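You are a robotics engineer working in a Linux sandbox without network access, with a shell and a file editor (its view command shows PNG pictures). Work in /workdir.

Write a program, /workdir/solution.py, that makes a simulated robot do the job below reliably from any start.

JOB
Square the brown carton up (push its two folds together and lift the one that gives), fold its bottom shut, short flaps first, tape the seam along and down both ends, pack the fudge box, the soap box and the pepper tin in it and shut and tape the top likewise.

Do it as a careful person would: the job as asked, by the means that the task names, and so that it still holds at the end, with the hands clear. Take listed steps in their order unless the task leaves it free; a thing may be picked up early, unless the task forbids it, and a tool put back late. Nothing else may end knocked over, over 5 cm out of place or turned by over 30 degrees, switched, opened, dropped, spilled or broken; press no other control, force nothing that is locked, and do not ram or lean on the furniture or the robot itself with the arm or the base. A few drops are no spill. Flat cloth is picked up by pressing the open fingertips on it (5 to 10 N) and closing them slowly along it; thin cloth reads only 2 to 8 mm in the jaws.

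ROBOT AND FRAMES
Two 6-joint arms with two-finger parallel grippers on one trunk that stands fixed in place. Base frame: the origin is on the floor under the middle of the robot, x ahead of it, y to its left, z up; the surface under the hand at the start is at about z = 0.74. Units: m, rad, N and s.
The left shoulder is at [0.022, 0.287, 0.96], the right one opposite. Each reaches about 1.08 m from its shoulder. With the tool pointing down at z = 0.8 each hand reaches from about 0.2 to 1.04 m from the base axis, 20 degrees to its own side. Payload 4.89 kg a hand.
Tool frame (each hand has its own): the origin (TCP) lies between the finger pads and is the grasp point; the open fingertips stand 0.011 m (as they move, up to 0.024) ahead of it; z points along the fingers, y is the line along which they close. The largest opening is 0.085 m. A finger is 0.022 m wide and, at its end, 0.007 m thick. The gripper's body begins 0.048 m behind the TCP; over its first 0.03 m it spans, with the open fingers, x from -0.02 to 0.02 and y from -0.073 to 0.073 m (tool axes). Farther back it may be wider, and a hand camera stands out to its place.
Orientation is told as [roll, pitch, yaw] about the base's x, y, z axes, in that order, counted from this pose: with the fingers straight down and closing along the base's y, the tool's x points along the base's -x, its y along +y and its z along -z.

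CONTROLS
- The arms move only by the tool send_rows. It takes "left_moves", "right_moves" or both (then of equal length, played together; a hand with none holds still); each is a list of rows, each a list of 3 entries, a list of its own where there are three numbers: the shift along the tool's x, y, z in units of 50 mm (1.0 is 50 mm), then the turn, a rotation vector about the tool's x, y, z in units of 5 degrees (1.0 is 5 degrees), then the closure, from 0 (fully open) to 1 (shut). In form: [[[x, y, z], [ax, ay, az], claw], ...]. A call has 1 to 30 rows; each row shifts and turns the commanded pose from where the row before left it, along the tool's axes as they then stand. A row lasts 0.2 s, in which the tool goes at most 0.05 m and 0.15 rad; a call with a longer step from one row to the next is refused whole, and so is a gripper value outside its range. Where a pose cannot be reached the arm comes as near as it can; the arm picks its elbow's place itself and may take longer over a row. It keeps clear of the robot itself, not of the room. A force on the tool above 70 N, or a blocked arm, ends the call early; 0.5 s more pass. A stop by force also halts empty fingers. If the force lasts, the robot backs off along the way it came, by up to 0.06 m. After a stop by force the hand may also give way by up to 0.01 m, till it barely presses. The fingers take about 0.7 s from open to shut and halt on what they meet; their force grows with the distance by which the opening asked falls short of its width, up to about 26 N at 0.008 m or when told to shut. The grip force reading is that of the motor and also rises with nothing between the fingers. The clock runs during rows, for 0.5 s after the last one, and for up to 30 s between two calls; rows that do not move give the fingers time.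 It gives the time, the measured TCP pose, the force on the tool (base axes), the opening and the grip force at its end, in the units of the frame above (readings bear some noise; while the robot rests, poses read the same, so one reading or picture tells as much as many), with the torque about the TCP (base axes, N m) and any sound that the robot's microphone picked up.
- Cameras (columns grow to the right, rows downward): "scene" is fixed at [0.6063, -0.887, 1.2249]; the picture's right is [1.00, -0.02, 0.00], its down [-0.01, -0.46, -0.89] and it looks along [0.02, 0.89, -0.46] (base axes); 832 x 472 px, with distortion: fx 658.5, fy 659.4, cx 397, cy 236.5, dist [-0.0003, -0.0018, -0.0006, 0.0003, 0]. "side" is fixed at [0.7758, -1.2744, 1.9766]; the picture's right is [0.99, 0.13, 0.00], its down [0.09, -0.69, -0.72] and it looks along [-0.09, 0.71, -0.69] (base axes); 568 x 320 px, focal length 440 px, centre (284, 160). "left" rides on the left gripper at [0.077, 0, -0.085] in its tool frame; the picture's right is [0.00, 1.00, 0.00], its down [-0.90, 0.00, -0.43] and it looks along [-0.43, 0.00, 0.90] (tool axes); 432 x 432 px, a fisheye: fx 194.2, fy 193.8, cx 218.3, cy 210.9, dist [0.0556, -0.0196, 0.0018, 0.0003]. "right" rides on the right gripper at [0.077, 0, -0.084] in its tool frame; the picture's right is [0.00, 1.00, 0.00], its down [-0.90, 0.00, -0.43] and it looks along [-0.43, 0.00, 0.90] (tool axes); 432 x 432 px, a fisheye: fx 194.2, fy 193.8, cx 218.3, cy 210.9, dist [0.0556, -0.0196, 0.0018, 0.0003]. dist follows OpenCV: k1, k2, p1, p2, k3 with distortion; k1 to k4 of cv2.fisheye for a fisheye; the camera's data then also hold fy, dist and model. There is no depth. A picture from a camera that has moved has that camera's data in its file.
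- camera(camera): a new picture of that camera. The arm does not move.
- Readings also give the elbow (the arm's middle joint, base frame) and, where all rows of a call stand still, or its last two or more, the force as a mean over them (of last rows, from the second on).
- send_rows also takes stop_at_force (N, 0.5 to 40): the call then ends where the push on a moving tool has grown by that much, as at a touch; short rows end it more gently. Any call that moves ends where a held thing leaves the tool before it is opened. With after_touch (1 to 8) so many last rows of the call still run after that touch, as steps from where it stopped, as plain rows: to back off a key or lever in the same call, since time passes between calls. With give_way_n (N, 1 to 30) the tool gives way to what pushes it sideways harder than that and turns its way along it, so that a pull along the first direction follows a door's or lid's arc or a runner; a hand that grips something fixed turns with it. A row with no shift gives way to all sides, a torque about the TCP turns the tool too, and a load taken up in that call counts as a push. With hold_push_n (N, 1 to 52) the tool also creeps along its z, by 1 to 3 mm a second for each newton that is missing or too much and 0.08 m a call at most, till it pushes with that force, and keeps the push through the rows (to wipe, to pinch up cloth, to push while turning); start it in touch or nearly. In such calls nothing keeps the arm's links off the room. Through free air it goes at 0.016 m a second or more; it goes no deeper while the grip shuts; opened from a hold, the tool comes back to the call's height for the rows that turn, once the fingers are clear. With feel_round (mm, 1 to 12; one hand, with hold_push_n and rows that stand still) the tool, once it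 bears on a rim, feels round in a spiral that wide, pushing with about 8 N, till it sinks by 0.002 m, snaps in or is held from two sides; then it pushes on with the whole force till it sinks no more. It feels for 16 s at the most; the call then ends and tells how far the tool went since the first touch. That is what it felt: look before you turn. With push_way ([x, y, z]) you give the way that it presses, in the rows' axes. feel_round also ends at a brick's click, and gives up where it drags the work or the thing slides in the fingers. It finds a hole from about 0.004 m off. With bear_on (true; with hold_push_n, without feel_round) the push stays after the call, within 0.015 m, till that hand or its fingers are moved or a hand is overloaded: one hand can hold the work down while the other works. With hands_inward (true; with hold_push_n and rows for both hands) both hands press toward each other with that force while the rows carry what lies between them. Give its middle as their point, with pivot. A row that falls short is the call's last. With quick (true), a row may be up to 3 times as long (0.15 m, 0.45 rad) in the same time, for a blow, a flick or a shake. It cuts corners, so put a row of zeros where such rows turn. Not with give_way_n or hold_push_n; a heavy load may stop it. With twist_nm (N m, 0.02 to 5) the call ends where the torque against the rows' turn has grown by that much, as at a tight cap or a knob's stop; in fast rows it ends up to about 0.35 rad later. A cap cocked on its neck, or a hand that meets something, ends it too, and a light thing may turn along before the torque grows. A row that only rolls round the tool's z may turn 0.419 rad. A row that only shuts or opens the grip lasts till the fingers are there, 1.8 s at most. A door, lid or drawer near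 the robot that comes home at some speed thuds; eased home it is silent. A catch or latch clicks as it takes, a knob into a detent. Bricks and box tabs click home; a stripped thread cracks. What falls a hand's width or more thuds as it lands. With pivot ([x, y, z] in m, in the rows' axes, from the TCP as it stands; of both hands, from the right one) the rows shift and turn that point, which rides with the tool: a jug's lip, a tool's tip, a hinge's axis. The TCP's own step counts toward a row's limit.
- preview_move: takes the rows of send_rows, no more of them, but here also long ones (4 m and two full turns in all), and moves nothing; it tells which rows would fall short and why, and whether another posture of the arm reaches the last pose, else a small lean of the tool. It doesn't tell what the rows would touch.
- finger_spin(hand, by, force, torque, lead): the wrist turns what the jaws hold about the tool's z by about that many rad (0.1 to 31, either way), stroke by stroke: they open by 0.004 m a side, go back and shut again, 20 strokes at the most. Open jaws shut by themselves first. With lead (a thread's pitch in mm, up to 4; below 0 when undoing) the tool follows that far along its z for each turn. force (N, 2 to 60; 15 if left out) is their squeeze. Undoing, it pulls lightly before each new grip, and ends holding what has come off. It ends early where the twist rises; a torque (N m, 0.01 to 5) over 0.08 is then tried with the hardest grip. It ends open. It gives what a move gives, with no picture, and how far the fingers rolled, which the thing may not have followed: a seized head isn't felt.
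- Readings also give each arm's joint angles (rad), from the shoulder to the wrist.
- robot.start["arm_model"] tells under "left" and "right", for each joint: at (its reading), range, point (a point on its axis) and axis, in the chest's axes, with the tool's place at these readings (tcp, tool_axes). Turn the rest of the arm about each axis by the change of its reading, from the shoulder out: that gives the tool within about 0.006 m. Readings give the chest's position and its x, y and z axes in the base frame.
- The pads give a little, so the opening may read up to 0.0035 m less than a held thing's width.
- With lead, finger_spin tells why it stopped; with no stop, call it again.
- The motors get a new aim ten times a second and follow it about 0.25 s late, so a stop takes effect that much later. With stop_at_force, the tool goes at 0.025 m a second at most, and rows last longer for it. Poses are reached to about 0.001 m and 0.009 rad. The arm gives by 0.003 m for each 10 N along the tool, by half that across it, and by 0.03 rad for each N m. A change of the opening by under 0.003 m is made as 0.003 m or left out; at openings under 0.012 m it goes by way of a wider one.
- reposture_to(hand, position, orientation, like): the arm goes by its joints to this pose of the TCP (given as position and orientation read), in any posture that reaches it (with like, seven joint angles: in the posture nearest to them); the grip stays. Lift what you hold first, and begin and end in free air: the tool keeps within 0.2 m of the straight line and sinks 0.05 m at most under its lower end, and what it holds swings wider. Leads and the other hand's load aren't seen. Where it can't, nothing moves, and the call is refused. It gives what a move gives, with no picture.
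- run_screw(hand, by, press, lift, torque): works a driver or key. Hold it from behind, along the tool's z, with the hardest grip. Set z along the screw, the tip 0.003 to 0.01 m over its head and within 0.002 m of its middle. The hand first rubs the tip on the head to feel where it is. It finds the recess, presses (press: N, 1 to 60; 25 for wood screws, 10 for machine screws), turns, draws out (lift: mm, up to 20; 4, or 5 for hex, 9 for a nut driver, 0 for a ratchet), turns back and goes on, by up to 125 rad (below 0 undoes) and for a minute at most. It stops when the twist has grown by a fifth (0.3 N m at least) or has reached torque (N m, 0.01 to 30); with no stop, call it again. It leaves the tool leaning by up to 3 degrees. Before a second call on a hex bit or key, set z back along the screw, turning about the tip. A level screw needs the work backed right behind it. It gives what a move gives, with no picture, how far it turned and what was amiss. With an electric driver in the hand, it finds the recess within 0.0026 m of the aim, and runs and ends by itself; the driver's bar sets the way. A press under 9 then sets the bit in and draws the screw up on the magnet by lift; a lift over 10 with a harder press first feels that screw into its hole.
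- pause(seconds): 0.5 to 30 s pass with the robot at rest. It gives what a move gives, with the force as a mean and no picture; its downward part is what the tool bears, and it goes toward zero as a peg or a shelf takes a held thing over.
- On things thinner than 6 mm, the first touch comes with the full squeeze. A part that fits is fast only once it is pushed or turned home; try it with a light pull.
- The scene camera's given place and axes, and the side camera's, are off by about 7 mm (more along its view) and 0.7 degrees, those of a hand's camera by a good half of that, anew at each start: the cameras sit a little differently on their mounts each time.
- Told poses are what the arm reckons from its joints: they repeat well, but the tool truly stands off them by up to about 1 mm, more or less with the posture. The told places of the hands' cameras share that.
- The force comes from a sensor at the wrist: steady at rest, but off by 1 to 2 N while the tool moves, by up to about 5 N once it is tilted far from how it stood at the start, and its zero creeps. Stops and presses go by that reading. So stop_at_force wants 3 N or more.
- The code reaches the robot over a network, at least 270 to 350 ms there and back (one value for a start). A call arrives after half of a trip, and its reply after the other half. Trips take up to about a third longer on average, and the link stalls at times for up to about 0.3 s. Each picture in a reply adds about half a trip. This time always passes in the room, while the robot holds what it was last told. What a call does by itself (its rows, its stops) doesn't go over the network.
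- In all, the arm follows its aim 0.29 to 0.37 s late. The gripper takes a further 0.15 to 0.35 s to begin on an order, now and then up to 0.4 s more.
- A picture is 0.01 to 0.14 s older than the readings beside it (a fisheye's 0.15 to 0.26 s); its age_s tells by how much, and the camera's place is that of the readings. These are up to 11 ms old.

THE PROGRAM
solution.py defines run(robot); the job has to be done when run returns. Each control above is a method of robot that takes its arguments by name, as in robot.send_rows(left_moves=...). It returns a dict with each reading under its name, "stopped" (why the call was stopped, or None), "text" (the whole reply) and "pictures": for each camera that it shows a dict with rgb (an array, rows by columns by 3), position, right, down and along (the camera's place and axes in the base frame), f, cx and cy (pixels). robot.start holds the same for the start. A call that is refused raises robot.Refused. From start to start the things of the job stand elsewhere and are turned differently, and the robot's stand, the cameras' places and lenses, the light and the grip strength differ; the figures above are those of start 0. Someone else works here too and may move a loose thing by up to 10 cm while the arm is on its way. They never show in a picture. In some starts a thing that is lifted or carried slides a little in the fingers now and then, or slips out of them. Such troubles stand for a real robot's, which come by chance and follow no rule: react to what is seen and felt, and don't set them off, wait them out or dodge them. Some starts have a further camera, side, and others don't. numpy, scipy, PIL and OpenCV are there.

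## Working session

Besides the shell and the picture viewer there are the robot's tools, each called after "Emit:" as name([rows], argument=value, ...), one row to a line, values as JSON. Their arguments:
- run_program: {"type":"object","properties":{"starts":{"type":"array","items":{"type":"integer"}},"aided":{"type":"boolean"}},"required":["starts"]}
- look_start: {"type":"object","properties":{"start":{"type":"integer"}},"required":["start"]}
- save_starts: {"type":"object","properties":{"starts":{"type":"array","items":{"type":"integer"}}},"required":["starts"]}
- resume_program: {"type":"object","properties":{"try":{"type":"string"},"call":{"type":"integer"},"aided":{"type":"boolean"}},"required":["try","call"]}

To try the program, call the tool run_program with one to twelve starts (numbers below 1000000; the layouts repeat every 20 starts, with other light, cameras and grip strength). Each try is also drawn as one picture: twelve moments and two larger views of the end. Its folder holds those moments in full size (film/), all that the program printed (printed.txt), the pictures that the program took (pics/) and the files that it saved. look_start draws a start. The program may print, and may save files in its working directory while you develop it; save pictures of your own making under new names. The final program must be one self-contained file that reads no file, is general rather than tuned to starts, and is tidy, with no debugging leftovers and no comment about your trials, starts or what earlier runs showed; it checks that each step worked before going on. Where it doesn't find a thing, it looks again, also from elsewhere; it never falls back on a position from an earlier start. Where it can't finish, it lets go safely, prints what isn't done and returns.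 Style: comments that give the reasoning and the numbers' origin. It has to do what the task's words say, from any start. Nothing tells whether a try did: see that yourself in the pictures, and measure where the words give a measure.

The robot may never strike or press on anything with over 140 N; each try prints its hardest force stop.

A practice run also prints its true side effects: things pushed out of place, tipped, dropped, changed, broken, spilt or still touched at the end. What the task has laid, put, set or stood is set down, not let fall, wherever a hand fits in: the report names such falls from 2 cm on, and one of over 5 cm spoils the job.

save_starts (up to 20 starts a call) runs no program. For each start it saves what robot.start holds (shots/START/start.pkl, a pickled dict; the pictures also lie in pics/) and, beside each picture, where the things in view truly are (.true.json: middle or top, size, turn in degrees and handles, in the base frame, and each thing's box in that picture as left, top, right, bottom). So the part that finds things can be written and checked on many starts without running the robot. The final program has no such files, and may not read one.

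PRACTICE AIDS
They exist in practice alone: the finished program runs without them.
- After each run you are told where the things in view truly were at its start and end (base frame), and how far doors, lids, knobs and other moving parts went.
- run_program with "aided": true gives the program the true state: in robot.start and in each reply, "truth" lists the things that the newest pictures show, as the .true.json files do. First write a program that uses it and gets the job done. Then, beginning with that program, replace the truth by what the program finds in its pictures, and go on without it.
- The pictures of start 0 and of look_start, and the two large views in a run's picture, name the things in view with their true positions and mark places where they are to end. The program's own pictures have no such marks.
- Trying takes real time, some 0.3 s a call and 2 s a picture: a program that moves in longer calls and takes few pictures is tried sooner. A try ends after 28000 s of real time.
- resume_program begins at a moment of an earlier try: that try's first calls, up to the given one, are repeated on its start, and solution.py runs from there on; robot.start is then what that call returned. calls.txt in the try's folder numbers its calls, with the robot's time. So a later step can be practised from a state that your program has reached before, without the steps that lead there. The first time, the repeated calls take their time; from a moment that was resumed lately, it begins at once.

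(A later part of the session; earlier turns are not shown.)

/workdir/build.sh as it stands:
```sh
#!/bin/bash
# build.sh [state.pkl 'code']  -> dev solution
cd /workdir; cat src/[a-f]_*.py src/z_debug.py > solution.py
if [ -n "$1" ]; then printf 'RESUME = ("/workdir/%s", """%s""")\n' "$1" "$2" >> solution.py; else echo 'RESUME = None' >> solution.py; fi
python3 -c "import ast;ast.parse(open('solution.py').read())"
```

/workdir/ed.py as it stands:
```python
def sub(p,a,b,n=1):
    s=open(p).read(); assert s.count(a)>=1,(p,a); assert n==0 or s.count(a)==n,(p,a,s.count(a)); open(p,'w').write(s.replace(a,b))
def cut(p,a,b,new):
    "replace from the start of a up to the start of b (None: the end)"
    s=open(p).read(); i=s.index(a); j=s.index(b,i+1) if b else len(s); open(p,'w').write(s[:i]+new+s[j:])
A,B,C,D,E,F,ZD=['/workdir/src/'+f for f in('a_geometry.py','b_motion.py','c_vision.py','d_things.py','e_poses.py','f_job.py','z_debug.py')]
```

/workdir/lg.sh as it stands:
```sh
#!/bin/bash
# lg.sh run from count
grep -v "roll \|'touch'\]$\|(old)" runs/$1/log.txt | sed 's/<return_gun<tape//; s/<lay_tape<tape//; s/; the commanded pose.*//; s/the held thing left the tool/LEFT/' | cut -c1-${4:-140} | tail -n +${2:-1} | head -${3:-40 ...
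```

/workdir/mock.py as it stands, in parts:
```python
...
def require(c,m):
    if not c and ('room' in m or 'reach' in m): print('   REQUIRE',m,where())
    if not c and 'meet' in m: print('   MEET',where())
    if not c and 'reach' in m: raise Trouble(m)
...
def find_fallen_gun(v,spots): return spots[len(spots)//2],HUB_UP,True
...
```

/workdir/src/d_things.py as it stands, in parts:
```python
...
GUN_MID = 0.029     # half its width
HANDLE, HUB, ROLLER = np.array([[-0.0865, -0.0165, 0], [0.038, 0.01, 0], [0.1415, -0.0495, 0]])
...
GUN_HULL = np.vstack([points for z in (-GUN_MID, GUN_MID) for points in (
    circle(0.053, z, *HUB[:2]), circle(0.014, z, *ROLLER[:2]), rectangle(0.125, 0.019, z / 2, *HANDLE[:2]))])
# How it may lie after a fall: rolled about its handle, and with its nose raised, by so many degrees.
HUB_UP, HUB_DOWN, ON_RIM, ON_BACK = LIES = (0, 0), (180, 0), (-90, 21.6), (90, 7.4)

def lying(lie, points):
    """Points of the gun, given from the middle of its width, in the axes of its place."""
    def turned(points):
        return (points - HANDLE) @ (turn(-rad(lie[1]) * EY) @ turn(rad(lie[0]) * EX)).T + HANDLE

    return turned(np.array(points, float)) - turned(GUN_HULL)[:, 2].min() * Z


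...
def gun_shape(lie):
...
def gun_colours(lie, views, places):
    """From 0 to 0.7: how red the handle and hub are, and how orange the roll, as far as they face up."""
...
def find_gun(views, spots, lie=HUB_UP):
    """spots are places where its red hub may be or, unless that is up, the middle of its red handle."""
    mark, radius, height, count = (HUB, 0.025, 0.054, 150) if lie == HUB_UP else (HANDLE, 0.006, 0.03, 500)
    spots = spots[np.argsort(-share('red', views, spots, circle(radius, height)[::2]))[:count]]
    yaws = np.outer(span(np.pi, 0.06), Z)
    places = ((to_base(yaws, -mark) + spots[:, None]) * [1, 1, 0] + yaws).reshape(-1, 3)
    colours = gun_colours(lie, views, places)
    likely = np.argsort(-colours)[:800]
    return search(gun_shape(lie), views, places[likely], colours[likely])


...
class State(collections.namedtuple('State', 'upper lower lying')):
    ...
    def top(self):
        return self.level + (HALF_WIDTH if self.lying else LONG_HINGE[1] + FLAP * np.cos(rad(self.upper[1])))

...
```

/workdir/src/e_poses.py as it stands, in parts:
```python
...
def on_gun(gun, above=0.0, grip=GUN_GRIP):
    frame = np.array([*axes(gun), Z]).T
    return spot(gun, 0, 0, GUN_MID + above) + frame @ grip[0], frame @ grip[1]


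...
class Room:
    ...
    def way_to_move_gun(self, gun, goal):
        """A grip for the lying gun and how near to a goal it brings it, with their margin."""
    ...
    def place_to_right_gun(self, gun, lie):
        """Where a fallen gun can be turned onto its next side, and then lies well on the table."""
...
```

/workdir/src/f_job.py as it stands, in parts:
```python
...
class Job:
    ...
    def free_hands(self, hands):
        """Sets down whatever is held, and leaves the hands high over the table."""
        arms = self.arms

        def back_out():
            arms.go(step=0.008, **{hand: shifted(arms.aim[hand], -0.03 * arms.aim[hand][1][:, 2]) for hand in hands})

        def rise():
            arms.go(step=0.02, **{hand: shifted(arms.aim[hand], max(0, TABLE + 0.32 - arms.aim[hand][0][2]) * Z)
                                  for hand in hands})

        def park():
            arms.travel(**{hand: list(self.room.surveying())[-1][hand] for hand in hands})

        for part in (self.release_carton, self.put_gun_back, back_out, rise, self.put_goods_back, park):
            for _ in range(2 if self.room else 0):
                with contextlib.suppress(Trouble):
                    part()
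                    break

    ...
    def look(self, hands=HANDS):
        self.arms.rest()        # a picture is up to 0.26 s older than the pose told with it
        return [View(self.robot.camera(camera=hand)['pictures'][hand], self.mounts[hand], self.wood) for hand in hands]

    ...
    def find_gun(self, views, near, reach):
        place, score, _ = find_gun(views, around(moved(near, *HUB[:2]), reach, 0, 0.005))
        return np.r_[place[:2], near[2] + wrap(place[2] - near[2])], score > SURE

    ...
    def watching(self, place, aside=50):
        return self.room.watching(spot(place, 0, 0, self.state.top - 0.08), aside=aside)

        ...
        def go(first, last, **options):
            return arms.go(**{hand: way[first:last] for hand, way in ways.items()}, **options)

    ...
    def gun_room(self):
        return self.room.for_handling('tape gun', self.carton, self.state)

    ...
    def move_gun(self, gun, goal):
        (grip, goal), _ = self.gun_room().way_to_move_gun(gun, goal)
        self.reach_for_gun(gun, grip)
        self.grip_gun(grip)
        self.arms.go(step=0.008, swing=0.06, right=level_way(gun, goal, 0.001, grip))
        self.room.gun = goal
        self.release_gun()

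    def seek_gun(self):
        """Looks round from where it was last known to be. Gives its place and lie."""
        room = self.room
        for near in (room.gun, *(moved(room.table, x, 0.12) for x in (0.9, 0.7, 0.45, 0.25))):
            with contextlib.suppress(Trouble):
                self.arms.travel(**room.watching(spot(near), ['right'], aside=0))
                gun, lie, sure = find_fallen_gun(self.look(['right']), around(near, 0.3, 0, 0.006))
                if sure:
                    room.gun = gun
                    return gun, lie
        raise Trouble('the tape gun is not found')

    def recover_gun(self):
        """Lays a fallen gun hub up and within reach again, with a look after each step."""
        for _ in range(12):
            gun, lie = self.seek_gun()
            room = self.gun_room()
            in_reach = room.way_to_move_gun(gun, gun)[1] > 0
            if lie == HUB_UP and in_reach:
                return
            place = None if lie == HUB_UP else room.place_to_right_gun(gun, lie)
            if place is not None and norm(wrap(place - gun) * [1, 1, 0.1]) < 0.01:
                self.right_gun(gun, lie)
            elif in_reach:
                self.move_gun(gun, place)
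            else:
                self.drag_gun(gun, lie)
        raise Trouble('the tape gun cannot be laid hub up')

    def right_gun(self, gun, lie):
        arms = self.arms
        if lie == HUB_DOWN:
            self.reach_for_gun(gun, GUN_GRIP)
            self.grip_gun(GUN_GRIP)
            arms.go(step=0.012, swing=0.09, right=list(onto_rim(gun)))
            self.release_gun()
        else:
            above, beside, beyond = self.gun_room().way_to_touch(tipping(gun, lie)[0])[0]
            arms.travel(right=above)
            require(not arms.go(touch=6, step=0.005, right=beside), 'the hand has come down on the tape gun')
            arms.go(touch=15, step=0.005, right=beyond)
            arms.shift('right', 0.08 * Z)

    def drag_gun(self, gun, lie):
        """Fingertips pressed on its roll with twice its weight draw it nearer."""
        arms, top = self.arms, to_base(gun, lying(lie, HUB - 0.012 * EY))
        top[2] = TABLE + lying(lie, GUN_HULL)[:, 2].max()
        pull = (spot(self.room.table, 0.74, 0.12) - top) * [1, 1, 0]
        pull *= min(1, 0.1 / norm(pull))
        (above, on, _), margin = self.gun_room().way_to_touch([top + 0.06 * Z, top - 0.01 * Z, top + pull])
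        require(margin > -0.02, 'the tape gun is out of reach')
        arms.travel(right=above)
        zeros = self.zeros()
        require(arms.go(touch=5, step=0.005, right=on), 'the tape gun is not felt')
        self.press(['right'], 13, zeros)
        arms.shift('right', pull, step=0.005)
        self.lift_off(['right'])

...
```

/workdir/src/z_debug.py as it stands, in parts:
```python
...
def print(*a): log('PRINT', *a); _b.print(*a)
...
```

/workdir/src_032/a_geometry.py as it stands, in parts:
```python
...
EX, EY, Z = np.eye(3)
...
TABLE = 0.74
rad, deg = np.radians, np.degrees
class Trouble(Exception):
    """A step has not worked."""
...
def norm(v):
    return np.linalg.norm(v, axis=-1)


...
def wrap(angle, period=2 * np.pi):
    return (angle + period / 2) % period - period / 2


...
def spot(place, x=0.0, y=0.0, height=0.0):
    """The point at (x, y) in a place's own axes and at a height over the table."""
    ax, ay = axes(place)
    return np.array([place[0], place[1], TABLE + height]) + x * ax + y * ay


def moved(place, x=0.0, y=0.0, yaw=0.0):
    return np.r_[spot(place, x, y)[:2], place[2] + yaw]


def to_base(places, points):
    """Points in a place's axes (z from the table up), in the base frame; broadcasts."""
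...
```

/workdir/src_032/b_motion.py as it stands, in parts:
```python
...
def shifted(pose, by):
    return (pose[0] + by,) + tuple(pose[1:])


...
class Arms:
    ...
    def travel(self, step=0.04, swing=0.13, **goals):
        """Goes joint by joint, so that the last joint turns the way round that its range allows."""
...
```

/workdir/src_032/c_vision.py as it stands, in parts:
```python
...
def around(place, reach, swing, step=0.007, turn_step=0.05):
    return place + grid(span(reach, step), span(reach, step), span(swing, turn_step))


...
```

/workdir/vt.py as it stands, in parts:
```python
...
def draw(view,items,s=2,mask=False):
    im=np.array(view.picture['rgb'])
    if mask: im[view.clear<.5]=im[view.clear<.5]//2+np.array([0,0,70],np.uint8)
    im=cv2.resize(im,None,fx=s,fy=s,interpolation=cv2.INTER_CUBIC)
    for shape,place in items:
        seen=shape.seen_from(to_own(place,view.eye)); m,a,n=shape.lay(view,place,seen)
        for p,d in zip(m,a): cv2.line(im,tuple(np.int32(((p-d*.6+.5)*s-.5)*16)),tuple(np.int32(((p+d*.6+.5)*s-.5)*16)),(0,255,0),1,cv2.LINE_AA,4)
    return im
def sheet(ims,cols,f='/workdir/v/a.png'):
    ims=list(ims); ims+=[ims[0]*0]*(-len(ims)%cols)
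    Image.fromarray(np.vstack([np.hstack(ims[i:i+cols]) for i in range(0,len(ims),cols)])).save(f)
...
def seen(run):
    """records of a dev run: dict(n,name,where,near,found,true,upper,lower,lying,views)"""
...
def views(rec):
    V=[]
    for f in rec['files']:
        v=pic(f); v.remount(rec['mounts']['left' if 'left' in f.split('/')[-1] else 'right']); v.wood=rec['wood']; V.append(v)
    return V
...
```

```bash
cd /workdir && ./lg.sh 029_start17 1 500 | grep -B3 -A6 "PRINT" | tail -32 | cut -c1-120; ls runs/029_start17 | grep state | tr '\n' ' '
```

```text
 854 423 spy_gun gun 0.25/46 False  moved [-34 -98 -78.0] err [-57 -39 -6.1]
 862 426 spy_gun gun 0.30/64 False  moved [-137 -84 -57.2] err [-12 55 14.7]
 870 429 spy_gun gun 0.20/54 False  moved [-26 -64 -66.4] err [-27 -57 5.5]
--
 894 438 spy_gun gun 0.33/64 False  moved [-89 -58 79.1] err [-1 1 -29.1]
 902 441 spy_gun gun 0.21/49 False  moved [-36 -61 -72.2] err [-21 -48 -0.3]
 909 444 spy_gun gun 0.29/64 False  moved [-86 -57 83.3] err [-2 -2 -24.9]
 909 444 PRINT return gun, try 2: the tape gun is not found
 924 450 spy_gun gun 0.23/52 False  moved [-24 -95 -72.0] err [-57 -49 -0.1]
 932 453 spy_gun gun 0.35/64 False  moved [-89 -57 79.3] err [-1 1 -28.8]
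 940 456 spy_gun gun 0.36/61 False  moved [25 -140 -16.4] err [-115 -82 55.4]
 947 459 spy_gun gun 0.39/64 False  moved [-34 -132 -16.0] err [-89 -28 55.9]
 955 462 spy_gun gun 0.19/54 False  moved [-26 -64 -66.5] err [-27 -57 5.3]
 963 465 spy_gun gun 0.35/36 False  moved [-218 -70 -24.9] err [27 128 47.0]
--
 979 471 spy_gun gun 0.40/64 False  moved [-92 -118 -67.3] err [-57 23 4.6]
 987 474 spy_gun gun 0.23/46 False  moved [-32 -99 -77.3] err [-58 -40 -5.5]
 994 477 spy_gun gun 0.37/48 False  moved [-183 -56 -48.8] err [30 89 23.0]
 994 477 PRINT return gun, try 3: the tape gun is not found
1007 483 spy_gun gun 0.26/61 False  moved [24 -136 -18.1] err [-111 -82 53.8]
1015 486 spy_gun gun 0.28/64 False  moved [-87 -58 83.5] err [-2 -1 -24.6]
1023 489 spy_gun gun 0.23/50 False  moved [-31 -57 -67.7] err [-19 -54 4.1]
1030 492 spy_gun gun 0.28/56 False  moved [-132 -80 -20.0] err [-9 49 51.8]
1038 495 spy_gun gun 0.23/47 False  moved [-32 -98 -77.5] err [-57 -40 -5.6]
1046 498 spy_gun gun 0.34/36 False  moved [-219 -72 -24.1] err [26 129 47.7]
--
1062 504 spy_gun gun 0.34/48 False  moved [-182 -55 -49.0] err [30 89 22.8]
1069 507 spy_gun gun 0.21/51 False  moved [-31 -57 -67.9] err [-19 -54 4.0]
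1077 510 spy_gun gun 0.35/48 False  moved [-182 -56 -48.6] err [30 89 23.3]
1077 510 PRINT return gun, try 4: the tape gun is not found
1084 513 PRINT tape, try 3: the tape gun is not found
1090 516 FAILED Trouble('the tape gun is not found') 
state_0.pkl state_108.pkl state_122.pkl state_136.pkl state_15.pkl state_151.pkl state_155.pkl state_234.pkl state_238.pkl state_242.pkl state_247.pkl state_248.pkl state_253.pkl state_254.pkl state_259.pkl state_262.pkl state_263.pkl state_277.pkl state_282.pkl state_283.pkl state_288.pkl state_289.pkl state_305.pkl state_308.pkl state_322.pkl state_323.pkl state_336.pkl state_407.pkl state_410.pkl state_414.pkl state_446.pkl state_447.pkl state_479.pkl state_480.pkl state_512.pkl state_515.pkl state_76.pkl state_94.pkl 
```

```bash
cd /workdir && ./build.sh runs/029_start17/state_414.pkl 'self.gun_astray = True; self.slips = {}; self.roller = None; self.attempt(self.return_gun, hands=["right"], tries=3)'
```

```text
(no output)
```

Emit:
resume_program(try="029_start17", call=414, aided=true)

```text
start 17: the program ran to its end; ended at 977 s after 51 calls; force stops 0; side effects: none; picture: runs/039_start17/film.png
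truly, at the start (base frame, m): brown carton middle [0.647, -0.104, 0.742], turned -39.0 degrees; fudge box middle [0.404, 0.011, 0.767], turned -41.0 degrees; brown carton inside top [0.619, -0.139, 0.828], turned -39.0 degrees; soap box middle [0.476, 0.095, 0.766], turned -41.0 degrees; pepper tin middle [0.548, 0.178, 0.768], turned -41.0 degrees; open gear bag middle [0.654, 0.35, 0.794]; brown carton back bottom flap middle [0.72, -0.284, 0.752], turned to 0.0 degrees (shut 90.0, open 0.0); brown carton front bottom flap middle [0.588, -0.177, 0.742], turned to 0.0 degrees (shut 90.0, open 0.0); brown carton right bottom flap middle [0.75, -0.303, 0.745], turned to -0.0 degrees (shut 90.0, open 0.0); brown carton left bottom flap middle [0.563, -0.152, 0.749], turned to 0.0 degrees (shut 90.0, open 0.0); brown carton back wall middle [0.779, -0.211, 0.752], turned to 178.0 degrees (shut 90.0, open 0.0); carton leaflet middle [0.901, 0.126, 0.873], turned -40.0 degrees; brown carton right wall middle [0.807, -0.233, 0.745], turned to 2.0 degrees (shut 90.0, open 0.0); brown carton left wall middle [0.62, -0.082, 0.749], turned to 2.0 degrees (shut 90.0, open 0.0); narrow board middle [0.476, 0.095, 0.744], turned -41.0 degrees; brown carton left top flap middle [0.677, -0.012, 0.749], turned to 0.0 degrees (shut 90.0, open 0.0)
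truly, at the end (base frame, m): brown carton middle [0.561, -0.198, 0.876], turned -26.0 degrees; fudge box middle [0.404, 0.011, 0.767], turned -41.0 degrees; brown carton inside top [0.599, -0.12, 0.921], turned -26.0 degrees; soap box middle [0.476, 0.095, 0.766], turned -41.0 degrees; pepper tin middle [0.548, 0.178, 0.768], turned -41.0 degrees; brown carton back bottom flap middle [0.623, -0.083, 0.927], turned to 90.3 degrees (shut 90.0, open 0.0); brown carton back wall middle [0.642, -0.044, 0.876], turned to 91.6 degrees (shut 90.0, open 0.0); brown carton right bottom flap middle [0.672, -0.155, 0.921], turned to 93.5 degrees (shut 90.0, open 0.0); brown carton left bottom flap middle [0.53, -0.087, 0.923], turned to 90.1 degrees (shut 90.0, open 0.0); brown carton front bottom flap middle [0.58, -0.159, 0.927], turned to 90.2 degrees (shut 90.0, open 0.0); brown carton right wall middle [0.711, -0.175, 0.876], turned to 88.4 degrees (shut 90.0, open 0.0); brown carton left wall middle [0.492, -0.067, 0.876], turned to 88.4 degrees (shut 90.0, open 0.0); brown carton back top flap middle [0.641, -0.045, 0.783], turned to 1.3 degrees (shut 90.0, open 0.0); brown carton right top flap middle [0.71, -0.175, 0.787], turned to 0.8 degrees (shut 90.0, open 0.0); red tape gun middle [0.878, -0.421, 0.767], turned -15.0 degrees; brown carton left top flap middle [0.492, -0.067, 0.787], turned to 0.0 degrees (shut 90.0, open 0.0)
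truly, parts that move: brown carton back bottom flap turns from 90 (shut) to 0 (open) degrees: 0 at the start, 0 to 90.3 on the way, 90.3 at the end; brown carton front bottom flap turns from 90 (shut) to 0 (open) degrees: 0 at the start, 0 to 90.3 on the way, 90.2 at the end; brown carton right bottom flap turns from 90 (shut) to 0 (open) degrees: -0 at the start, -0 to 155.5 on the way, 93.5 at the end; brown carton left bottom flap turns from 90 (shut) to 0 (open) degrees: 0 at the start, 0 to 145.9 on the way, 90.1 at the end; brown carton back wall turns from 90 (shut) to 0 (open) degrees: 178 at the start, 45.7 to 178 on the way, 91.6 at the end; brown carton right wall turns from 90 (shut) to 0 (open) degrees: 2 at the start, 2 to 134.3 on the way, 88.4 at the end; brown carton left wall turns from 90 (shut) to 0 (open) degrees: 2 at the start, 2 to 134.3 on the way, 88.4 at the end; brown carton left top flap turns from 90 (shut) to 0 (open) degrees: 0 at the start, 0 to 0 on the way, 0 at the end
return gun, try 1: the hand has come down on the tape gun
return gun, try 2: the hand has come down on the tape gun
return gun, try 3: the hand has come down on the tape gun
FAILED Trouble('the hand has come down on the tape gun')
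```

```bash
cd /workdir; cut -c1-150 runs/039*/log.txt | tail -40
```

```text
 832 414 >> recover_gun
 836 417 fallen gun ((180, 0), np.True_) [0.893 0.104] -146 err [-2 33 0.8] z 0.767
 836 417 >> drag_gun
 845 420   ! drag_gun<recover_gun<spy_gun<return_gun ['touch']
 867 429 fallen gun ((180, 0), np.True_) [0.8   0.111] -148 err [-1 36 -1.4] z 0.767
 867 429 >> move_gun
 903 441 fallen gun ((180, 0), np.True_) [0.775 0.138] 30 err [-6 34 0.3] z 0.767
 903 441 >> right_gun
 912 444   ! reach_for_gun<right_gun<recover_gun<spy_ ['touch']
 914 444 PRINT return gun, try 1: the hand has come down on the tape gun
 924 447 >> recover_gun
 928 450 fallen gun ((180, 0), np.True_) [0.776 0.138] 30 err [-5 34 0.2] z 0.767
 928 450 >> right_gun
 938 453   ! reach_for_gun<right_gun<recover_gun<spy_ ['touch']
 940 453 PRINT return gun, try 2: the hand has come down on the tape gun
 950 456 >> recover_gun
 955 459 fallen gun ((180, 0), np.True_) [0.776 0.138] 30 err [-6 33 0.3] z 0.767
 955 459 >> right_gun
 964 462   ! reach_for_gun<right_gun<recover_gun<spy_ ['touch']
 966 462 PRINT return gun, try 3: the hand has come down on the tape gun
 977 465 FAILED Trouble('the hand has come down on the tape gun') 
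```

```bash
cd /workdir && cat > p6.py <<'EOF'
from ed import *
sub(F,'''        arms = self.arms
        arms.travel(right=on_gun(gun, 0.1, grip) + (0.4,))
        arms.go(step=0.025, right=on_gun(gun, 0.05, grip))
        require(not arms.go(touch=8, step=0.005, right=on_gun(gun, 0, grip)), 'the hand has come down on the tape gun')
''','''        """The hand comes in along its own axis, which takes it past the plate also when that is on top."""
        arms, pose = self.arms, on_gun(gun, 0, grip)
        arms.travel(right=on_gun(gun, 0.1, grip) + (0.4,))
        arms.go(step=0.025, right=shifted(pose, -0.065 * pose[1][:, 2]))
        require(not arms.go(touch=8, step=0.005, right=pose), 'the hand has come down on the tape gun')
''')
EOF
python3 p6.py; ./build.sh runs/029_start17/state_414.pkl 'self.gun_astray = True; self.slips = {}; self.roller = None; self.attempt(self.return_gun, hands=["right"], tries=3)'
```

```text
(no output)
```

Emit:
resume_program(try="029_start17", call=414, aided=true)

```text
start 17: the program ran to its end; ended at 1461 s after 222 calls; force stops 0; side effects: none; picture: runs/040_start17/film.png
truly, at the start (base frame, m): brown carton middle [0.647, -0.104, 0.742], turned -39.0 degrees; fudge box middle [0.404, 0.011, 0.767], turned -41.0 degrees; brown carton inside top [0.619, -0.139, 0.828], turned -39.0 degrees; soap box middle [0.476, 0.095, 0.766], turned -41.0 degrees; pepper tin middle [0.548, 0.178, 0.768], turned -41.0 degrees; open gear bag middle [0.654, 0.35, 0.794]; brown carton back bottom flap middle [0.72, -0.284, 0.752], turned to 0.0 degrees (shut 90.0, open 0.0); brown carton front bottom flap middle [0.588, -0.177, 0.742], turned to 0.0 degrees (shut 90.0, open 0.0); brown carton right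 bottom flap middle [0.75, -0.303, 0.745], turned to -0.0 degrees (shut 90.0, open 0.0); brown carton left bottom flap middle [0.563, -0.152, 0.749], turned to 0.0 degrees (shut 90.0, open 0.0); brown carton back wall middle [0.779, -0.211, 0.752], turned to 178.0 degrees (shut 90.0, open 0.0); carton leaflet middle [0.901, 0.126, 0.873], turned -40.0 degrees; brown carton right wall middle [0.807, -0.233, 0.745], turned to 2.0 degrees (shut 90.0, open 0.0); brown carton left wall middle [0.62, -0.082, 0.749], turned to 2.0 degrees (shut 90.0, open 0.0); narrow board middle [0.476, 0.095, 0.744], turned -41.0 degrees; brown carton left top flap middle [0.677, -0.012, 0.749], turned to 0.0 degrees (shut 90.0, open 0.0)
truly, at the end (base frame, m): brown carton middle [0.561, -0.198, 0.876], turned -26.0 degrees; fudge box middle [0.404, 0.011, 0.767], turned -41.0 degrees; brown carton inside top [0.599, -0.12, 0.921], turned -26.0 degrees; soap box middle [0.476, 0.095, 0.766], turned -41.0 degrees; pepper tin middle [0.548, 0.178, 0.768], turned -41.0 degrees; brown carton back bottom flap middle [0.623, -0.083, 0.927], turned to 90.3 degrees (shut 90.0, open 0.0); brown carton back wall middle [0.642, -0.044, 0.876], turned to 91.6 degrees (shut 90.0, open 0.0); brown carton right bottom flap middle [0.672, -0.155, 0.921], turned to 93.5 degrees (shut 90.0, open 0.0); brown carton left bottom flap middle [0.53, -0.087, 0.923], turned to 90.1 degrees (shut 90.0, open 0.0); red tape gun middle [0.859, -0.277, 0.817], turned 61.0 degrees; brown carton front bottom flap middle [0.58, -0.159, 0.927], turned to 90.2 degrees (shut 90.0, open 0.0); brown carton right wall middle [0.711, -0.175, 0.876], turned to 88.4 degrees (shut 90.0, open 0.0); brown carton left wall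 middle [0.492, -0.067, 0.876], turned to 88.4 degrees (shut 90.0, open 0.0); brown carton back top flap middle [0.641, -0.045, 0.783], turned to 1.3 degrees (shut 90.0, open 0.0); brown carton right top flap middle [0.71, -0.175, 0.787], turned to 0.8 degrees (shut 90.0, open 0.0); brown carton left top flap middle [0.492, -0.067, 0.787], turned to 0.0 degrees (shut 90.0, open 0.0)
truly, parts that move: brown carton back bottom flap turns from 90 (shut) to 0 (open) degrees: 0 at the start, 0 to 90.3 on the way, 90.3 at the end; brown carton front bottom flap turns from 90 (shut) to 0 (open) degrees: 0 at the start, 0 to 90.2 on the way, 90.2 at the end; brown carton right bottom flap turns from 90 (shut) to 0 (open) degrees: -0 at the start, -0 to 93.5 on the way, 93.5 at the end; brown carton left bottom flap turns from 90 (shut) to 0 (open) degrees: 0 at the start, 0 to 90.1 on the way, 90.1 at the end; brown carton back wall turns from 90 (shut) to 0 (open) degrees: 178 at the start, 91.6 to 178 on the way, 91.6 at the end; brown carton right wall turns from 90 (shut) to 0 (open) degrees: 2 at the start, 2 to 88.4 on the way, 88.4 at the end; brown carton left wall turns from 90 (shut) to 0 (open) degrees: 2 at the start, 2 to 88.4 on the way, 88.4 at the end; brown carton left top flap turns from 90 (shut) to 0 (open) degrees: 0 at the start, 0 to 0 on the way, 0 at the end
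return gun, try 1: the tape gun cannot be laid hub up
return gun, try 2: the hand has come down on the tape gun
return gun, try 3: the hand has come down on the tape gun
FAILED Trouble('the hand has come down on the tape gun')
```

```bash
cd /workdir; cut -c1-150 $(ls -d runs/* | tail -1)/log.txt | tail -40
```

```text
1168 531 >> right_gun
1186 535 PRINT return gun, try 1: the tape gun cannot be laid hub up
1188 537   ! free_hands ['right hand out of reach, approached as far as the arm can: row 4 (row 4: joint 3 at its end (1 is at the shoulder); short by
1189 538   ! free_hands ['right hand out of reach, approached as far as the arm can: row 1 (row 1: joint 3 at its end (1 is at the shoulder); short by
1196 539 >> recover_gun
1200 542 fallen gun ((180, 0), np.False_) [0.76  0.185] 171 err [-21 -52 82.3] z 0.827
1204 545 fallen gun ((90, 7.4), np.True_) [0.762 0.347] -108 err [142 -51 162.8] z 0.827
1204 545 >> right_gun
1230 552 fallen gun ((180, 0), np.False_) [0.756 0.175] 177 err [-30 -49 87.7] z 0.827
1234 555 fallen gun ((-90, 21.6), np.True_) [0.749 0.361] -96 err [155 -38 175.5] z 0.827
1234 555 >> right_gun
1257 562 fallen gun ((180, 0), np.False_) [0.753 0.17 ] 173 err [-35 -46 83.6] z 0.827
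1262 565 fallen gun ((90, 7.4), np.True_) [0.761 0.352] -108 err [146 -51 162.8] z 0.827
1262 565 >> right_gun
1287 572 fallen gun ((180, 0), np.False_) [0.757 0.185] 170 err [-21 -49 81.5] z 0.827
1292 575 fallen gun ((90, 7.4), np.True_) [0.761 0.347] -107 err [141 -51 163.6] z 0.827
1292 575 >> right_gun
1318 582 fallen gun ((180, 0), np.False_) [0.753 0.184] 161 err [-22 -46 71.9] z 0.827
1322 585 fallen gun ((90, 7.4), np.True_) [0.761 0.347] -108 err [141 -50 163.4] z 0.827
1322 585 >> right_gun
1347 592 fallen gun ((180, 0), np.False_) [0.765 0.186] 173 err [-19 -58 83.6] z 0.827
1352 595 fallen gun ((90, 7.4), np.True_) [0.76  0.347] -107 err [142 -50 163.9] z 0.827
1352 595 >> right_gun
1377 602 fallen gun ((180, 0), np.False_) [0.754 0.182] 165 err [-24 -47 75.7] z 0.827
1382 605 fallen gun ((180, 0), np.False_) [0.787 0.498] 66 err [293 -74 -22.5] z 0.827
1387 608 fallen gun ((-90, 21.6), np.False_) [0.728 0.241] -143 err [35 -19 128.2] z 0.827
1392 611 fallen gun ((-90, 21.6), np.True_) [0.668 0.186] -130 err [-21 39 140.8] z 0.827
1392 611 >> move_gun
1398 614   ! reach_for_gun<move_gun<recover_gun<spy_g ['touch']
1400 614 PRINT return gun, try 2: the hand has come down on the tape gun
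1406 617 >> recover_gun
1410 620 fallen gun ((-90, 21.6), np.True_) [0.779 0.255] -129 err [41 -73 140.2] z 0.827
1410 620 >> right_gun
1435 627 fallen gun ((180, 0), np.False_) [0.757 0.266] -141 err [17 -89 113.7] z 0.827
1439 630 fallen gun ((-90, 21.6), np.True_) [0.703 0.269] -95 err [34 -38 160.5] z 0.827
1439 630 >> move_gun
1447 633   ! reach_for_gun<move_gun<recover_gun<spy_g ['the right forearm leant on something, up to 29 N', 'touch']
1450 633 PRINT return gun, try 3: the hand has come down on the tape gun
1450 634   ! free_hands ['the right forearm leant on something, up to 5 N']
1461 636 FAILED Trouble('the hand has come down on the tape gun') 
```

```bash
cd /workdir && grep -n "fallen\|>>\|!" runs/040_start17/log.txt | head -24 | cut -c1-130
```

```text
1: 832 414 >> recover_gun
2: 835 417 fallen gun ((180, 0), np.True_) [0.894 0.104] -146 err [-2 33 0.6] z 0.767
3: 835 417 >> drag_gun
4: 843 420   ! drag_gun<recover_gun<spy_gun<return_gun ['touch']
5: 864 428 fallen gun ((180, 0), np.True_) [0.798 0.111] -149 err [0 36 -1.1] z 0.767
6: 864 428 >> move_gun
7: 902 440 fallen gun ((180, 0), np.True_) [0.771 0.137] 31 err [-6 34 0.9] z 0.767
8: 902 440 >> right_gun
9: 932 451 fallen gun ((-90, 21.6), np.True_) [0.878 0.183] -141 err [70 -4 -174.4] z 0.827
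10: 932 451 >> right_gun
11: 956 458 fallen gun ((180, 0), np.False_) [0.836 0.216] -142 err [40 -67 129.3] z 0.827
12: 960 461 fallen gun ((-90, 21.6), np.True_) [0.824 0.221] -119 err [45 -54 151.7] z 0.827
13: 960 461 >> right_gun
14: 984 468 fallen gun ((-90, 21.6), np.False_) [0.751 0.219] -115 err [13 -43 155.9] z 0.827
15: 988 471 fallen gun ((90, 7.4), np.True_) [0.762 0.357] -109 err [151 -51 162.5] z 0.827
16: 988 471 >> right_gun
17:1013 478 fallen gun ((-90, 21.6), np.False_) [0.737 0.194] 145 err [-12 -29 55.6] z 0.827
18:1018 481 fallen gun ((90, 7.4), np.True_) [0.755 0.349] -103 err [143 -44 168.2] z 0.827
19:1018 481 >> right_gun
20:1044 488 fallen gun ((180, 0), np.False_) [0.763 0.173] 172 err [-33 -56 83.0] z 0.827
21:1048 491 fallen gun ((90, 7.4), np.True_) [0.761 0.352] -108 err [147 -51 162.9] z 0.827
22:1048 491 >> right_gun
23:1073 498 fallen gun ((180, 0), np.False_) [0.752 0.182] 159 err [-24 -45 70.1] z 0.827
24:1078 501 fallen gun ((90, 7.4), np.True_) [0.762 0.343] -108 err [138 -51 163.3] z 0.827
```

View /workdir/runs/040_start17/film.png

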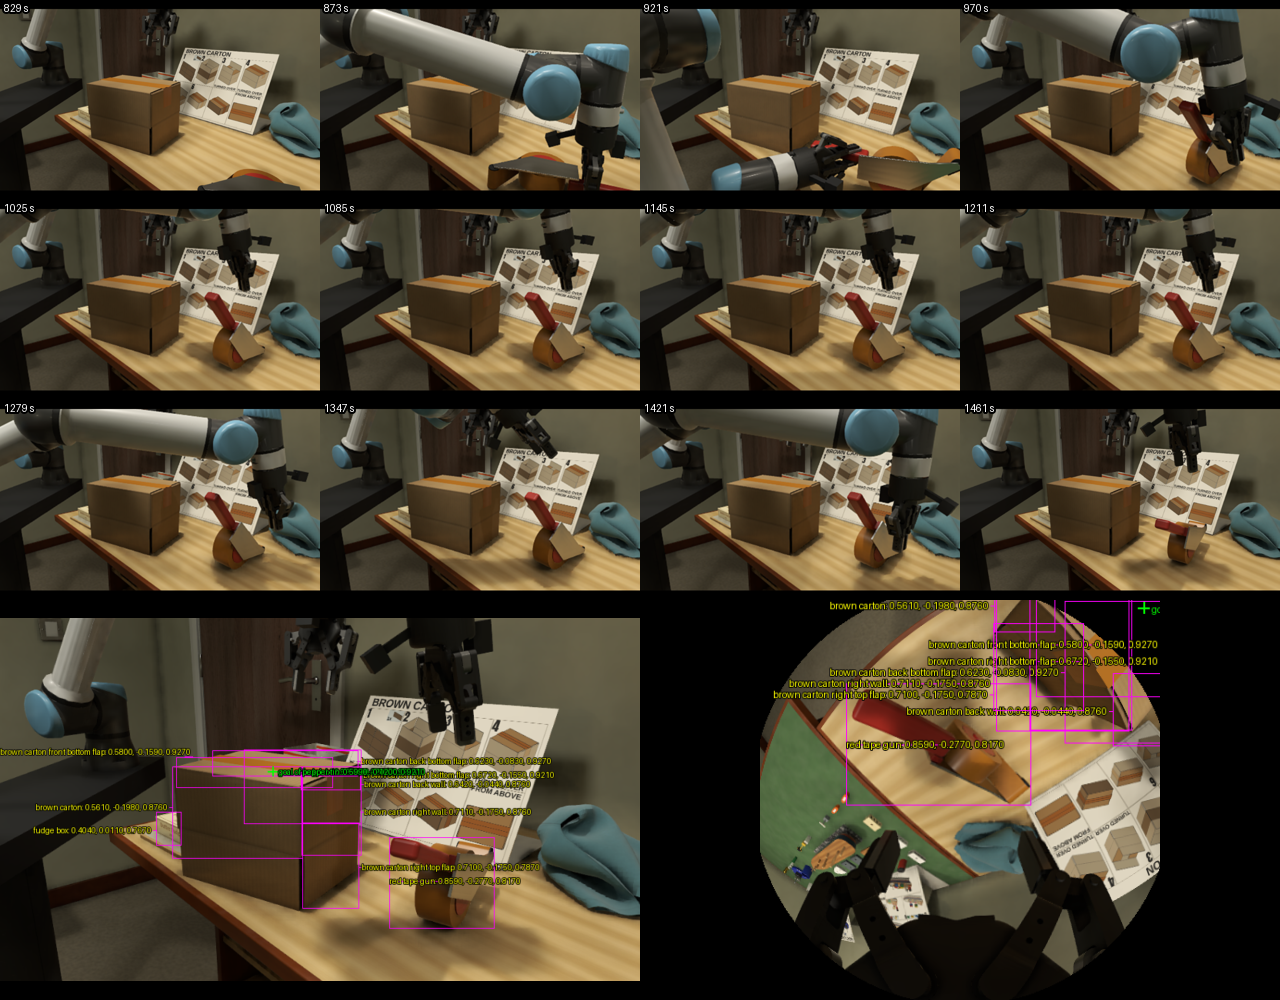

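```bash
cd /workdir && cat > p7.py <<'EOF'
from ed import *
sub(D,"HUB_UP, HUB_DOWN, ON_RIM, ON_BACK = LIES = (0, 0), (180, 0), (-90, 21.6), (90, 7.4)","HUB_UP, HUB_DOWN, ON_RIM, ON_NOSE, ON_BACK = LIES = (0, 0), (180, 0), (-90, 21.6), (-90, -45), (90, 7.4)")
sub(D,'''    mark, radius, height, count = (HUB, 0.025, 0.054, 150) if lie == HUB_UP else (HANDLE, 0.006, 0.03, 500)
''','''    mark, radius, count = (HUB, 0.025, 150) if lie == HUB_UP else (HANDLE, 0.006, 500)
    height = lying(lie, mark)[2] + 0.025 * (lie == HUB_UP)
''')
EOF
python3 p7.py; cat > t38.py <<'EOF'
from vt import *
R=[r for r in seen('040_start17') if r['name']=='fallen']
S=[]
for r in R[:3]+R[3:12:2]:
    V=views(r); spots=around(np.r_[r['true'][:2],0],0.3,0,0.006); out=[]
    for lie in [*LIES,(-90,-40),(-90,-49)]:
        p,s,_=find_gun(V,spots,lie); out.append('%.2f+%.2f'%(s,gun_colours(lie,V,p)))
    b=find_fallen_gun(V,spots); print(r['n'],*out,b[1:],deg(wrap(b[0][2]-r['true'][2])).round())
    S.append(draw(V[0],[(gun_shape(b[1]),b[0])],1)[:330])
sheet(S[3:6],3)
EOF
python3 t38.py
```

```text
Traceback (most recent call last):
  File "/workdir/t38.py", line 7, in <module>
    p,s,_=find_gun(V,spots,lie); out.append('%.2f+%.2f'%(s,gun_colours(lie,V,p)))
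          ~~~~~~~~^^^^^^^^^^^^^
  File "/workdir/src/d_things.py", line 123, in find_gun
    return search(gun_shape(lie), views, places[likely], colours[likely])
  File "/workdir/src/c_vision.py", line 187, in search
    scores = rough_scores(shape, views, places) + bonus
             ~~~~~~~~~~~~^^^^^^^^^^^^^^^^^^^^^^
  File "/workdir/src/c_vision.py", line 138, in rough_scores
    colours = [sum(sample(view.soft, middle + s * along + k * normal) for s in (-1, 1)) / 2
               ~~~^^^^^^^^^^^^^^^^^^^^^^^^^^^^^^^^^^^^^^^^^^^^^^^^^^^^^^^^^^^^^^^^^^^^^
  File "/workdir/src/c_vision.py", line 138, in <genexpr>
    colours = [sum(sample(view.soft, middle + s * along + k * normal) for s in (-1, 1)) / 2
                   ~~~~~~^^^^^^^^^^^^^^^^^^^^^^^^^^^^^^^^^^^^^^^^^^^^
  File "/workdir/src/c_vision.py", line 63, in sample
    return np.concatenate(parts).reshape(pixels.shape[:-1] + image.shape[2:])
           ~~~~~~~~~~~~~~^^^^^^^
ValueError: need at least one array to concatenate
```

View /workdir/v/a.png

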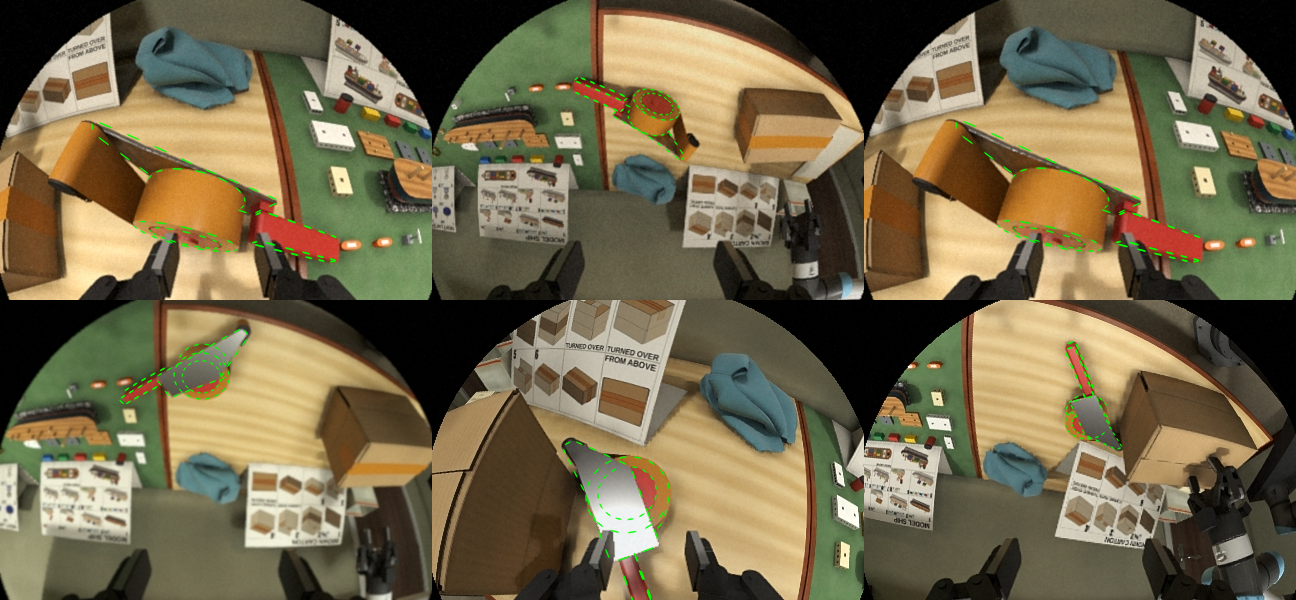

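```bash
cd /workdir && sed -i "s/np.r_\[r\['true'\]\[:2\],0\]/np.r_[0.87,-0.35,0]/; s/,deg(wrap(b\[0\]\[2\]-r\['true'\]\[2\])).round())/,b[0])/" t38.py && python3 t38.py
```

```text
417 0.35+0.21 0.47+0.53 0.27+0.37 0.29+0.11 0.45+0.43 0.24+0.49 0.28+0.54 ((180, 0), np.True_) [ 0.94  -0.493  2.943]
428 0.24+0.29 0.51+0.59 0.32+0.44 0.27+0.07 0.27+0.50 0.21+0.28 0.33+0.59 ((180, 0), np.True_) [ 0.877 -0.42   2.895]
440 0.29+0.28 0.63+0.70 0.26+0.44 0.20+0.60 0.27+0.51 0.20+0.68 0.28+0.00 ((180, 0), np.True_) [ 0.876 -0.383 -0.246]
451 0.37+0.21 0.44+0.50 0.61+0.04 0.45+0.19 0.44+0.21 0.42+0.24 0.50+0.18 ((180, 0), np.True_) [ 1.259 -0.407 -0.046]
461 0.36+0.45 0.31+0.47 0.38+0.51 0.31+0.70 0.39+0.48 0.37+0.57 0.32+0.66 ((-90, -45), np.False_) [ 0.917 -0.307  0.693]
471 0.33+0.38 0.19+0.60 0.57+0.57 0.45+0.38 0.56+0.37 0.55+0.54 0.58+0.40 ((-90, 21.6), np.True_) [ 1.01  -0.205 -2.377]
481 0.37+0.38 0.23+0.59 0.48+0.07 0.41+0.42 0.47+0.44 0.53+0.52 0.58+0.32 ((90, 7.4), np.True_) [ 1.02  -0.209 -2.504]
491 0.37+0.35 0.30+0.52 0.51+0.11 0.45+0.46 0.55+0.41 0.57+0.54 0.55+0.38 ((90, 7.4), np.True_) [ 1.    -0.215 -2.378]
```

View /workdir/v/a.png

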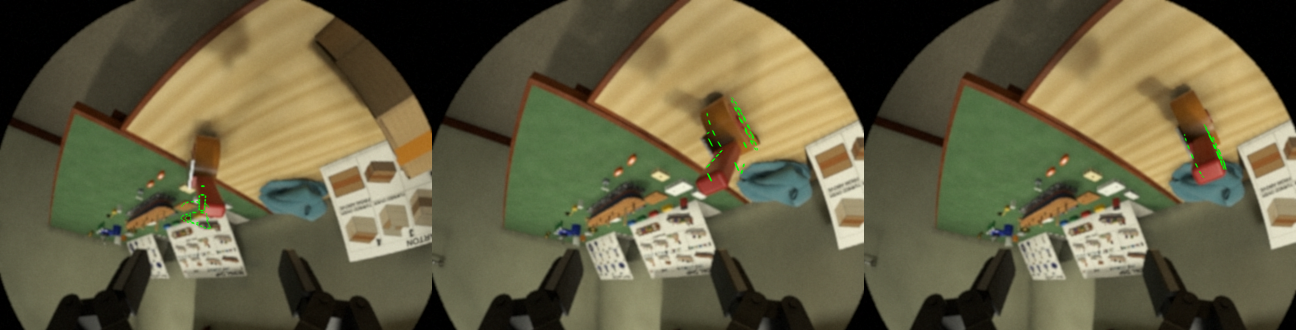

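```bash
cd /workdir && cat > p8.py <<'EOF'
from ed import *
cut(F,'    def seek_gun(','    def right_gun(','''    def seek_gun(self):
        """Looks from two sides, which tells its height, and first where it was last. Gives its place and lie."""
        room = self.room
        for near in (room.gun, *(moved(room.table, x, 0.15) for x in (0.85, 0.6, 0.3))):
            views = []
            for aside in (40, -50):
                self.arms.travel(**room.watching(spot(near, 0, 0, 0.04), ['right'], aside))
                views += self.look(['right'])
            gun, lie, sure = find_fallen_gun(views, around(near, 0.25, 0, 0.006))
            if sure:
                room.gun = gun
                return gun, lie
        raise Trouble('the tape gun is not found')

    def recover_gun(self):
        """Lays a fallen gun hub up and within reach again, with a look after each step."""
        for _ in range(8):
            gun, lie = self.seek_gun()
            room = self.gun_room()
            can_grip = lie != ON_NOSE and room.way_to_move_gun(gun, gun)[1] > 0
            if lie == HUB_UP and can_grip:
                return
            place = None if lie == HUB_UP else room.place_to_right_gun(gun, lie)
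            if place is not None and norm(wrap(place - gun) * [1, 1, 0.1]) < 0.01:
                self.right_gun(gun, lie)
            elif can_grip:
                self.move_gun(gun, place)
            else:
                self.drag_gun(gun, lie)
        raise Trouble('the tape gun cannot be laid hub up')

''')
sub(F,'''        arms, top = self.arms, to_base(gun, lying(lie, HUB - 0.012 * EY))
        top[2] = TABLE + lying(lie, GUN_HULL)[:, 2].max()
        pull = (spot(self.room.table, 0.74, 0.12) - top) * [1, 1, 0]
''','''        arms = self.arms
        top = to_base(gun, lying(lie, HUB - 0.012 * EY) + (0.041 if lie[0] % 180 else GUN_MID) * Z)
        pull = (spot(self.room.table, 0.76, 0.16) - top) * [1, 1, 0]
''')
sub(F,"[top + 0.06 * Z, top - 0.01 * Z, top + pull]","[top + 0.06 * Z, top - 0.02 * Z, top + pull]")
EOF
python3 p8.py; ./build.sh runs/029_start17/state_414.pkl 'self.gun_astray = True; self.slips = {}; self.roller = None; self.attempt(self.return_gun, hands=["right"], tries=1)'
```

```text
(no output)
```

Emit:
resume_program(try="029_start17", call=414, aided=true)

```text
start 17: the program ran to its end; ended at 889 s after 23 calls; force stops 0; side effects: none; picture: runs/041_start17/film.png
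truly, at the start (base frame, m): brown carton middle [0.647, -0.104, 0.742], turned -39.0 degrees; fudge box middle [0.404, 0.011, 0.767], turned -41.0 degrees; brown carton inside top [0.619, -0.139, 0.828], turned -39.0 degrees; soap box middle [0.476, 0.095, 0.766], turned -41.0 degrees; pepper tin middle [0.548, 0.178, 0.768], turned -41.0 degrees; open gear bag middle [0.654, 0.35, 0.794]; brown carton back bottom flap middle [0.72, -0.284, 0.752], turned to 0.0 degrees (shut 90.0, open 0.0); brown carton front bottom flap middle [0.588, -0.177, 0.742], turned to 0.0 degrees (shut 90.0, open 0.0); brown carton right bottom flap middle [0.75, -0.303, 0.745], turned to -0.0 degrees (shut 90.0, open 0.0); brown carton left bottom flap middle [0.563, -0.152, 0.749], turned to 0.0 degrees (shut 90.0, open 0.0); brown carton back wall middle [0.779, -0.211, 0.752], turned to 178.0 degrees (shut 90.0, open 0.0); carton leaflet middle [0.901, 0.126, 0.873], turned -40.0 degrees; brown carton right wall middle [0.807, -0.233, 0.745], turned to 2.0 degrees (shut 90.0, open 0.0); brown carton left wall middle [0.62, -0.082, 0.749], turned to 2.0 degrees (shut 90.0, open 0.0); narrow board middle [0.476, 0.095, 0.744], turned -41.0 degrees; brown carton left top flap middle [0.677, -0.012, 0.749], turned to 0.0 degrees (shut 90.0, open 0.0)
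truly, at the end (base frame, m): brown carton middle [0.561, -0.198, 0.876], turned -26.0 degrees; fudge box middle [0.404, 0.011, 0.767], turned -41.0 degrees; brown carton inside top [0.599, -0.12, 0.921], turned -26.0 degrees; soap box middle [0.476, 0.095, 0.766], turned -41.0 degrees; pepper tin middle [0.548, 0.178, 0.768], turned -41.0 degrees; brown carton back bottom flap middle [0.623, -0.083, 0.927], turned to 90.3 degrees (shut 90.0, open 0.0); brown carton back wall middle [0.642, -0.044, 0.876], turned to 91.6 degrees (shut 90.0, open 0.0); brown carton right bottom flap middle [0.672, -0.155, 0.921], turned to 93.5 degrees (shut 90.0, open 0.0); brown carton left bottom flap middle [0.53, -0.087, 0.923], turned to 90.1 degrees (shut 90.0, open 0.0); brown carton front bottom flap middle [0.58, -0.159, 0.927], turned to 90.2 degrees (shut 90.0, open 0.0); brown carton right wall middle [0.711, -0.175, 0.876], turned to 88.4 degrees (shut 90.0, open 0.0); brown carton left wall middle [0.492, -0.067, 0.876], turned to 88.4 degrees (shut 90.0, open 0.0); red tape gun middle [0.927, -0.368, 0.767], turned 167.0 degrees; brown carton back top flap middle [0.641, -0.045, 0.783], turned to 1.3 degrees (shut 90.0, open 0.0); brown carton right top flap middle [0.71, -0.175, 0.787], turned to 0.8 degrees (shut 90.0, open 0.0); brown carton left top flap middle [0.492, -0.067, 0.787], turned to 0.0 degrees (shut 90.0, open 0.0)
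truly, parts that move: brown carton back bottom flap turns from 90 (shut) to 0 (open) degrees: 0 at the start, 0 to 90.3 on the way, 90.3 at the end; brown carton front bottom flap turns from 90 (shut) to 0 (open) degrees: 0 at the start, 0 to 90.2 on the way, 90.2 at the end; brown carton right bottom flap turns from 90 (shut) to 0 (open) degrees: -0 at the start, -0 to 93.5 on the way, 93.5 at the end; brown carton left bottom flap turns from 90 (shut) to 0 (open) degrees: 0 at the start, 0 to 90.1 on the way, 90.1 at the end; brown carton back wall turns from 90 (shut) to 0 (open) degrees: 178 at the start, 91.6 to 178 on the way, 91.6 at the end; brown carton right wall turns from 90 (shut) to 0 (open) degrees: 2 at the start, 2 to 88.4 on the way, 88.4 at the end; brown carton left wall turns from 90 (shut) to 0 (open) degrees: 2 at the start, 2 to 88.4 on the way, 88.4 at the end; brown carton left top flap turns from 90 (shut) to 0 (open) degrees: 0 at the start, 0 to 0 on the way, 0 at the end
return gun, try 1: a place is out of reach
FAILED Trouble('a place is out of reach')
```

```bash
cd /workdir; cut -c1-130 $(ls -d runs/* | tail -1)/log.txt | tail -30
```

```text
 832 414 >> recover_gun
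 844 420 fallen gun ((180, 0), np.True_) [0.893 0.102] -149 err [-0 35 -1.6] z 0.767
 844 420 >> drag_gun
 855 423   ! drag_gun<recover_gun<spy_gun<return_gun ['touch']
 880 434 fallen gun ((180, 0), np.True_) [0.815 0.156] -146 err [-2 33 1.7] z 0.767
 880 434 >> move_gun
 880 434 PRINT return gun, try 1: a place is out of reach
 889 437 FAILED Trouble('a place is out of reach') 
```

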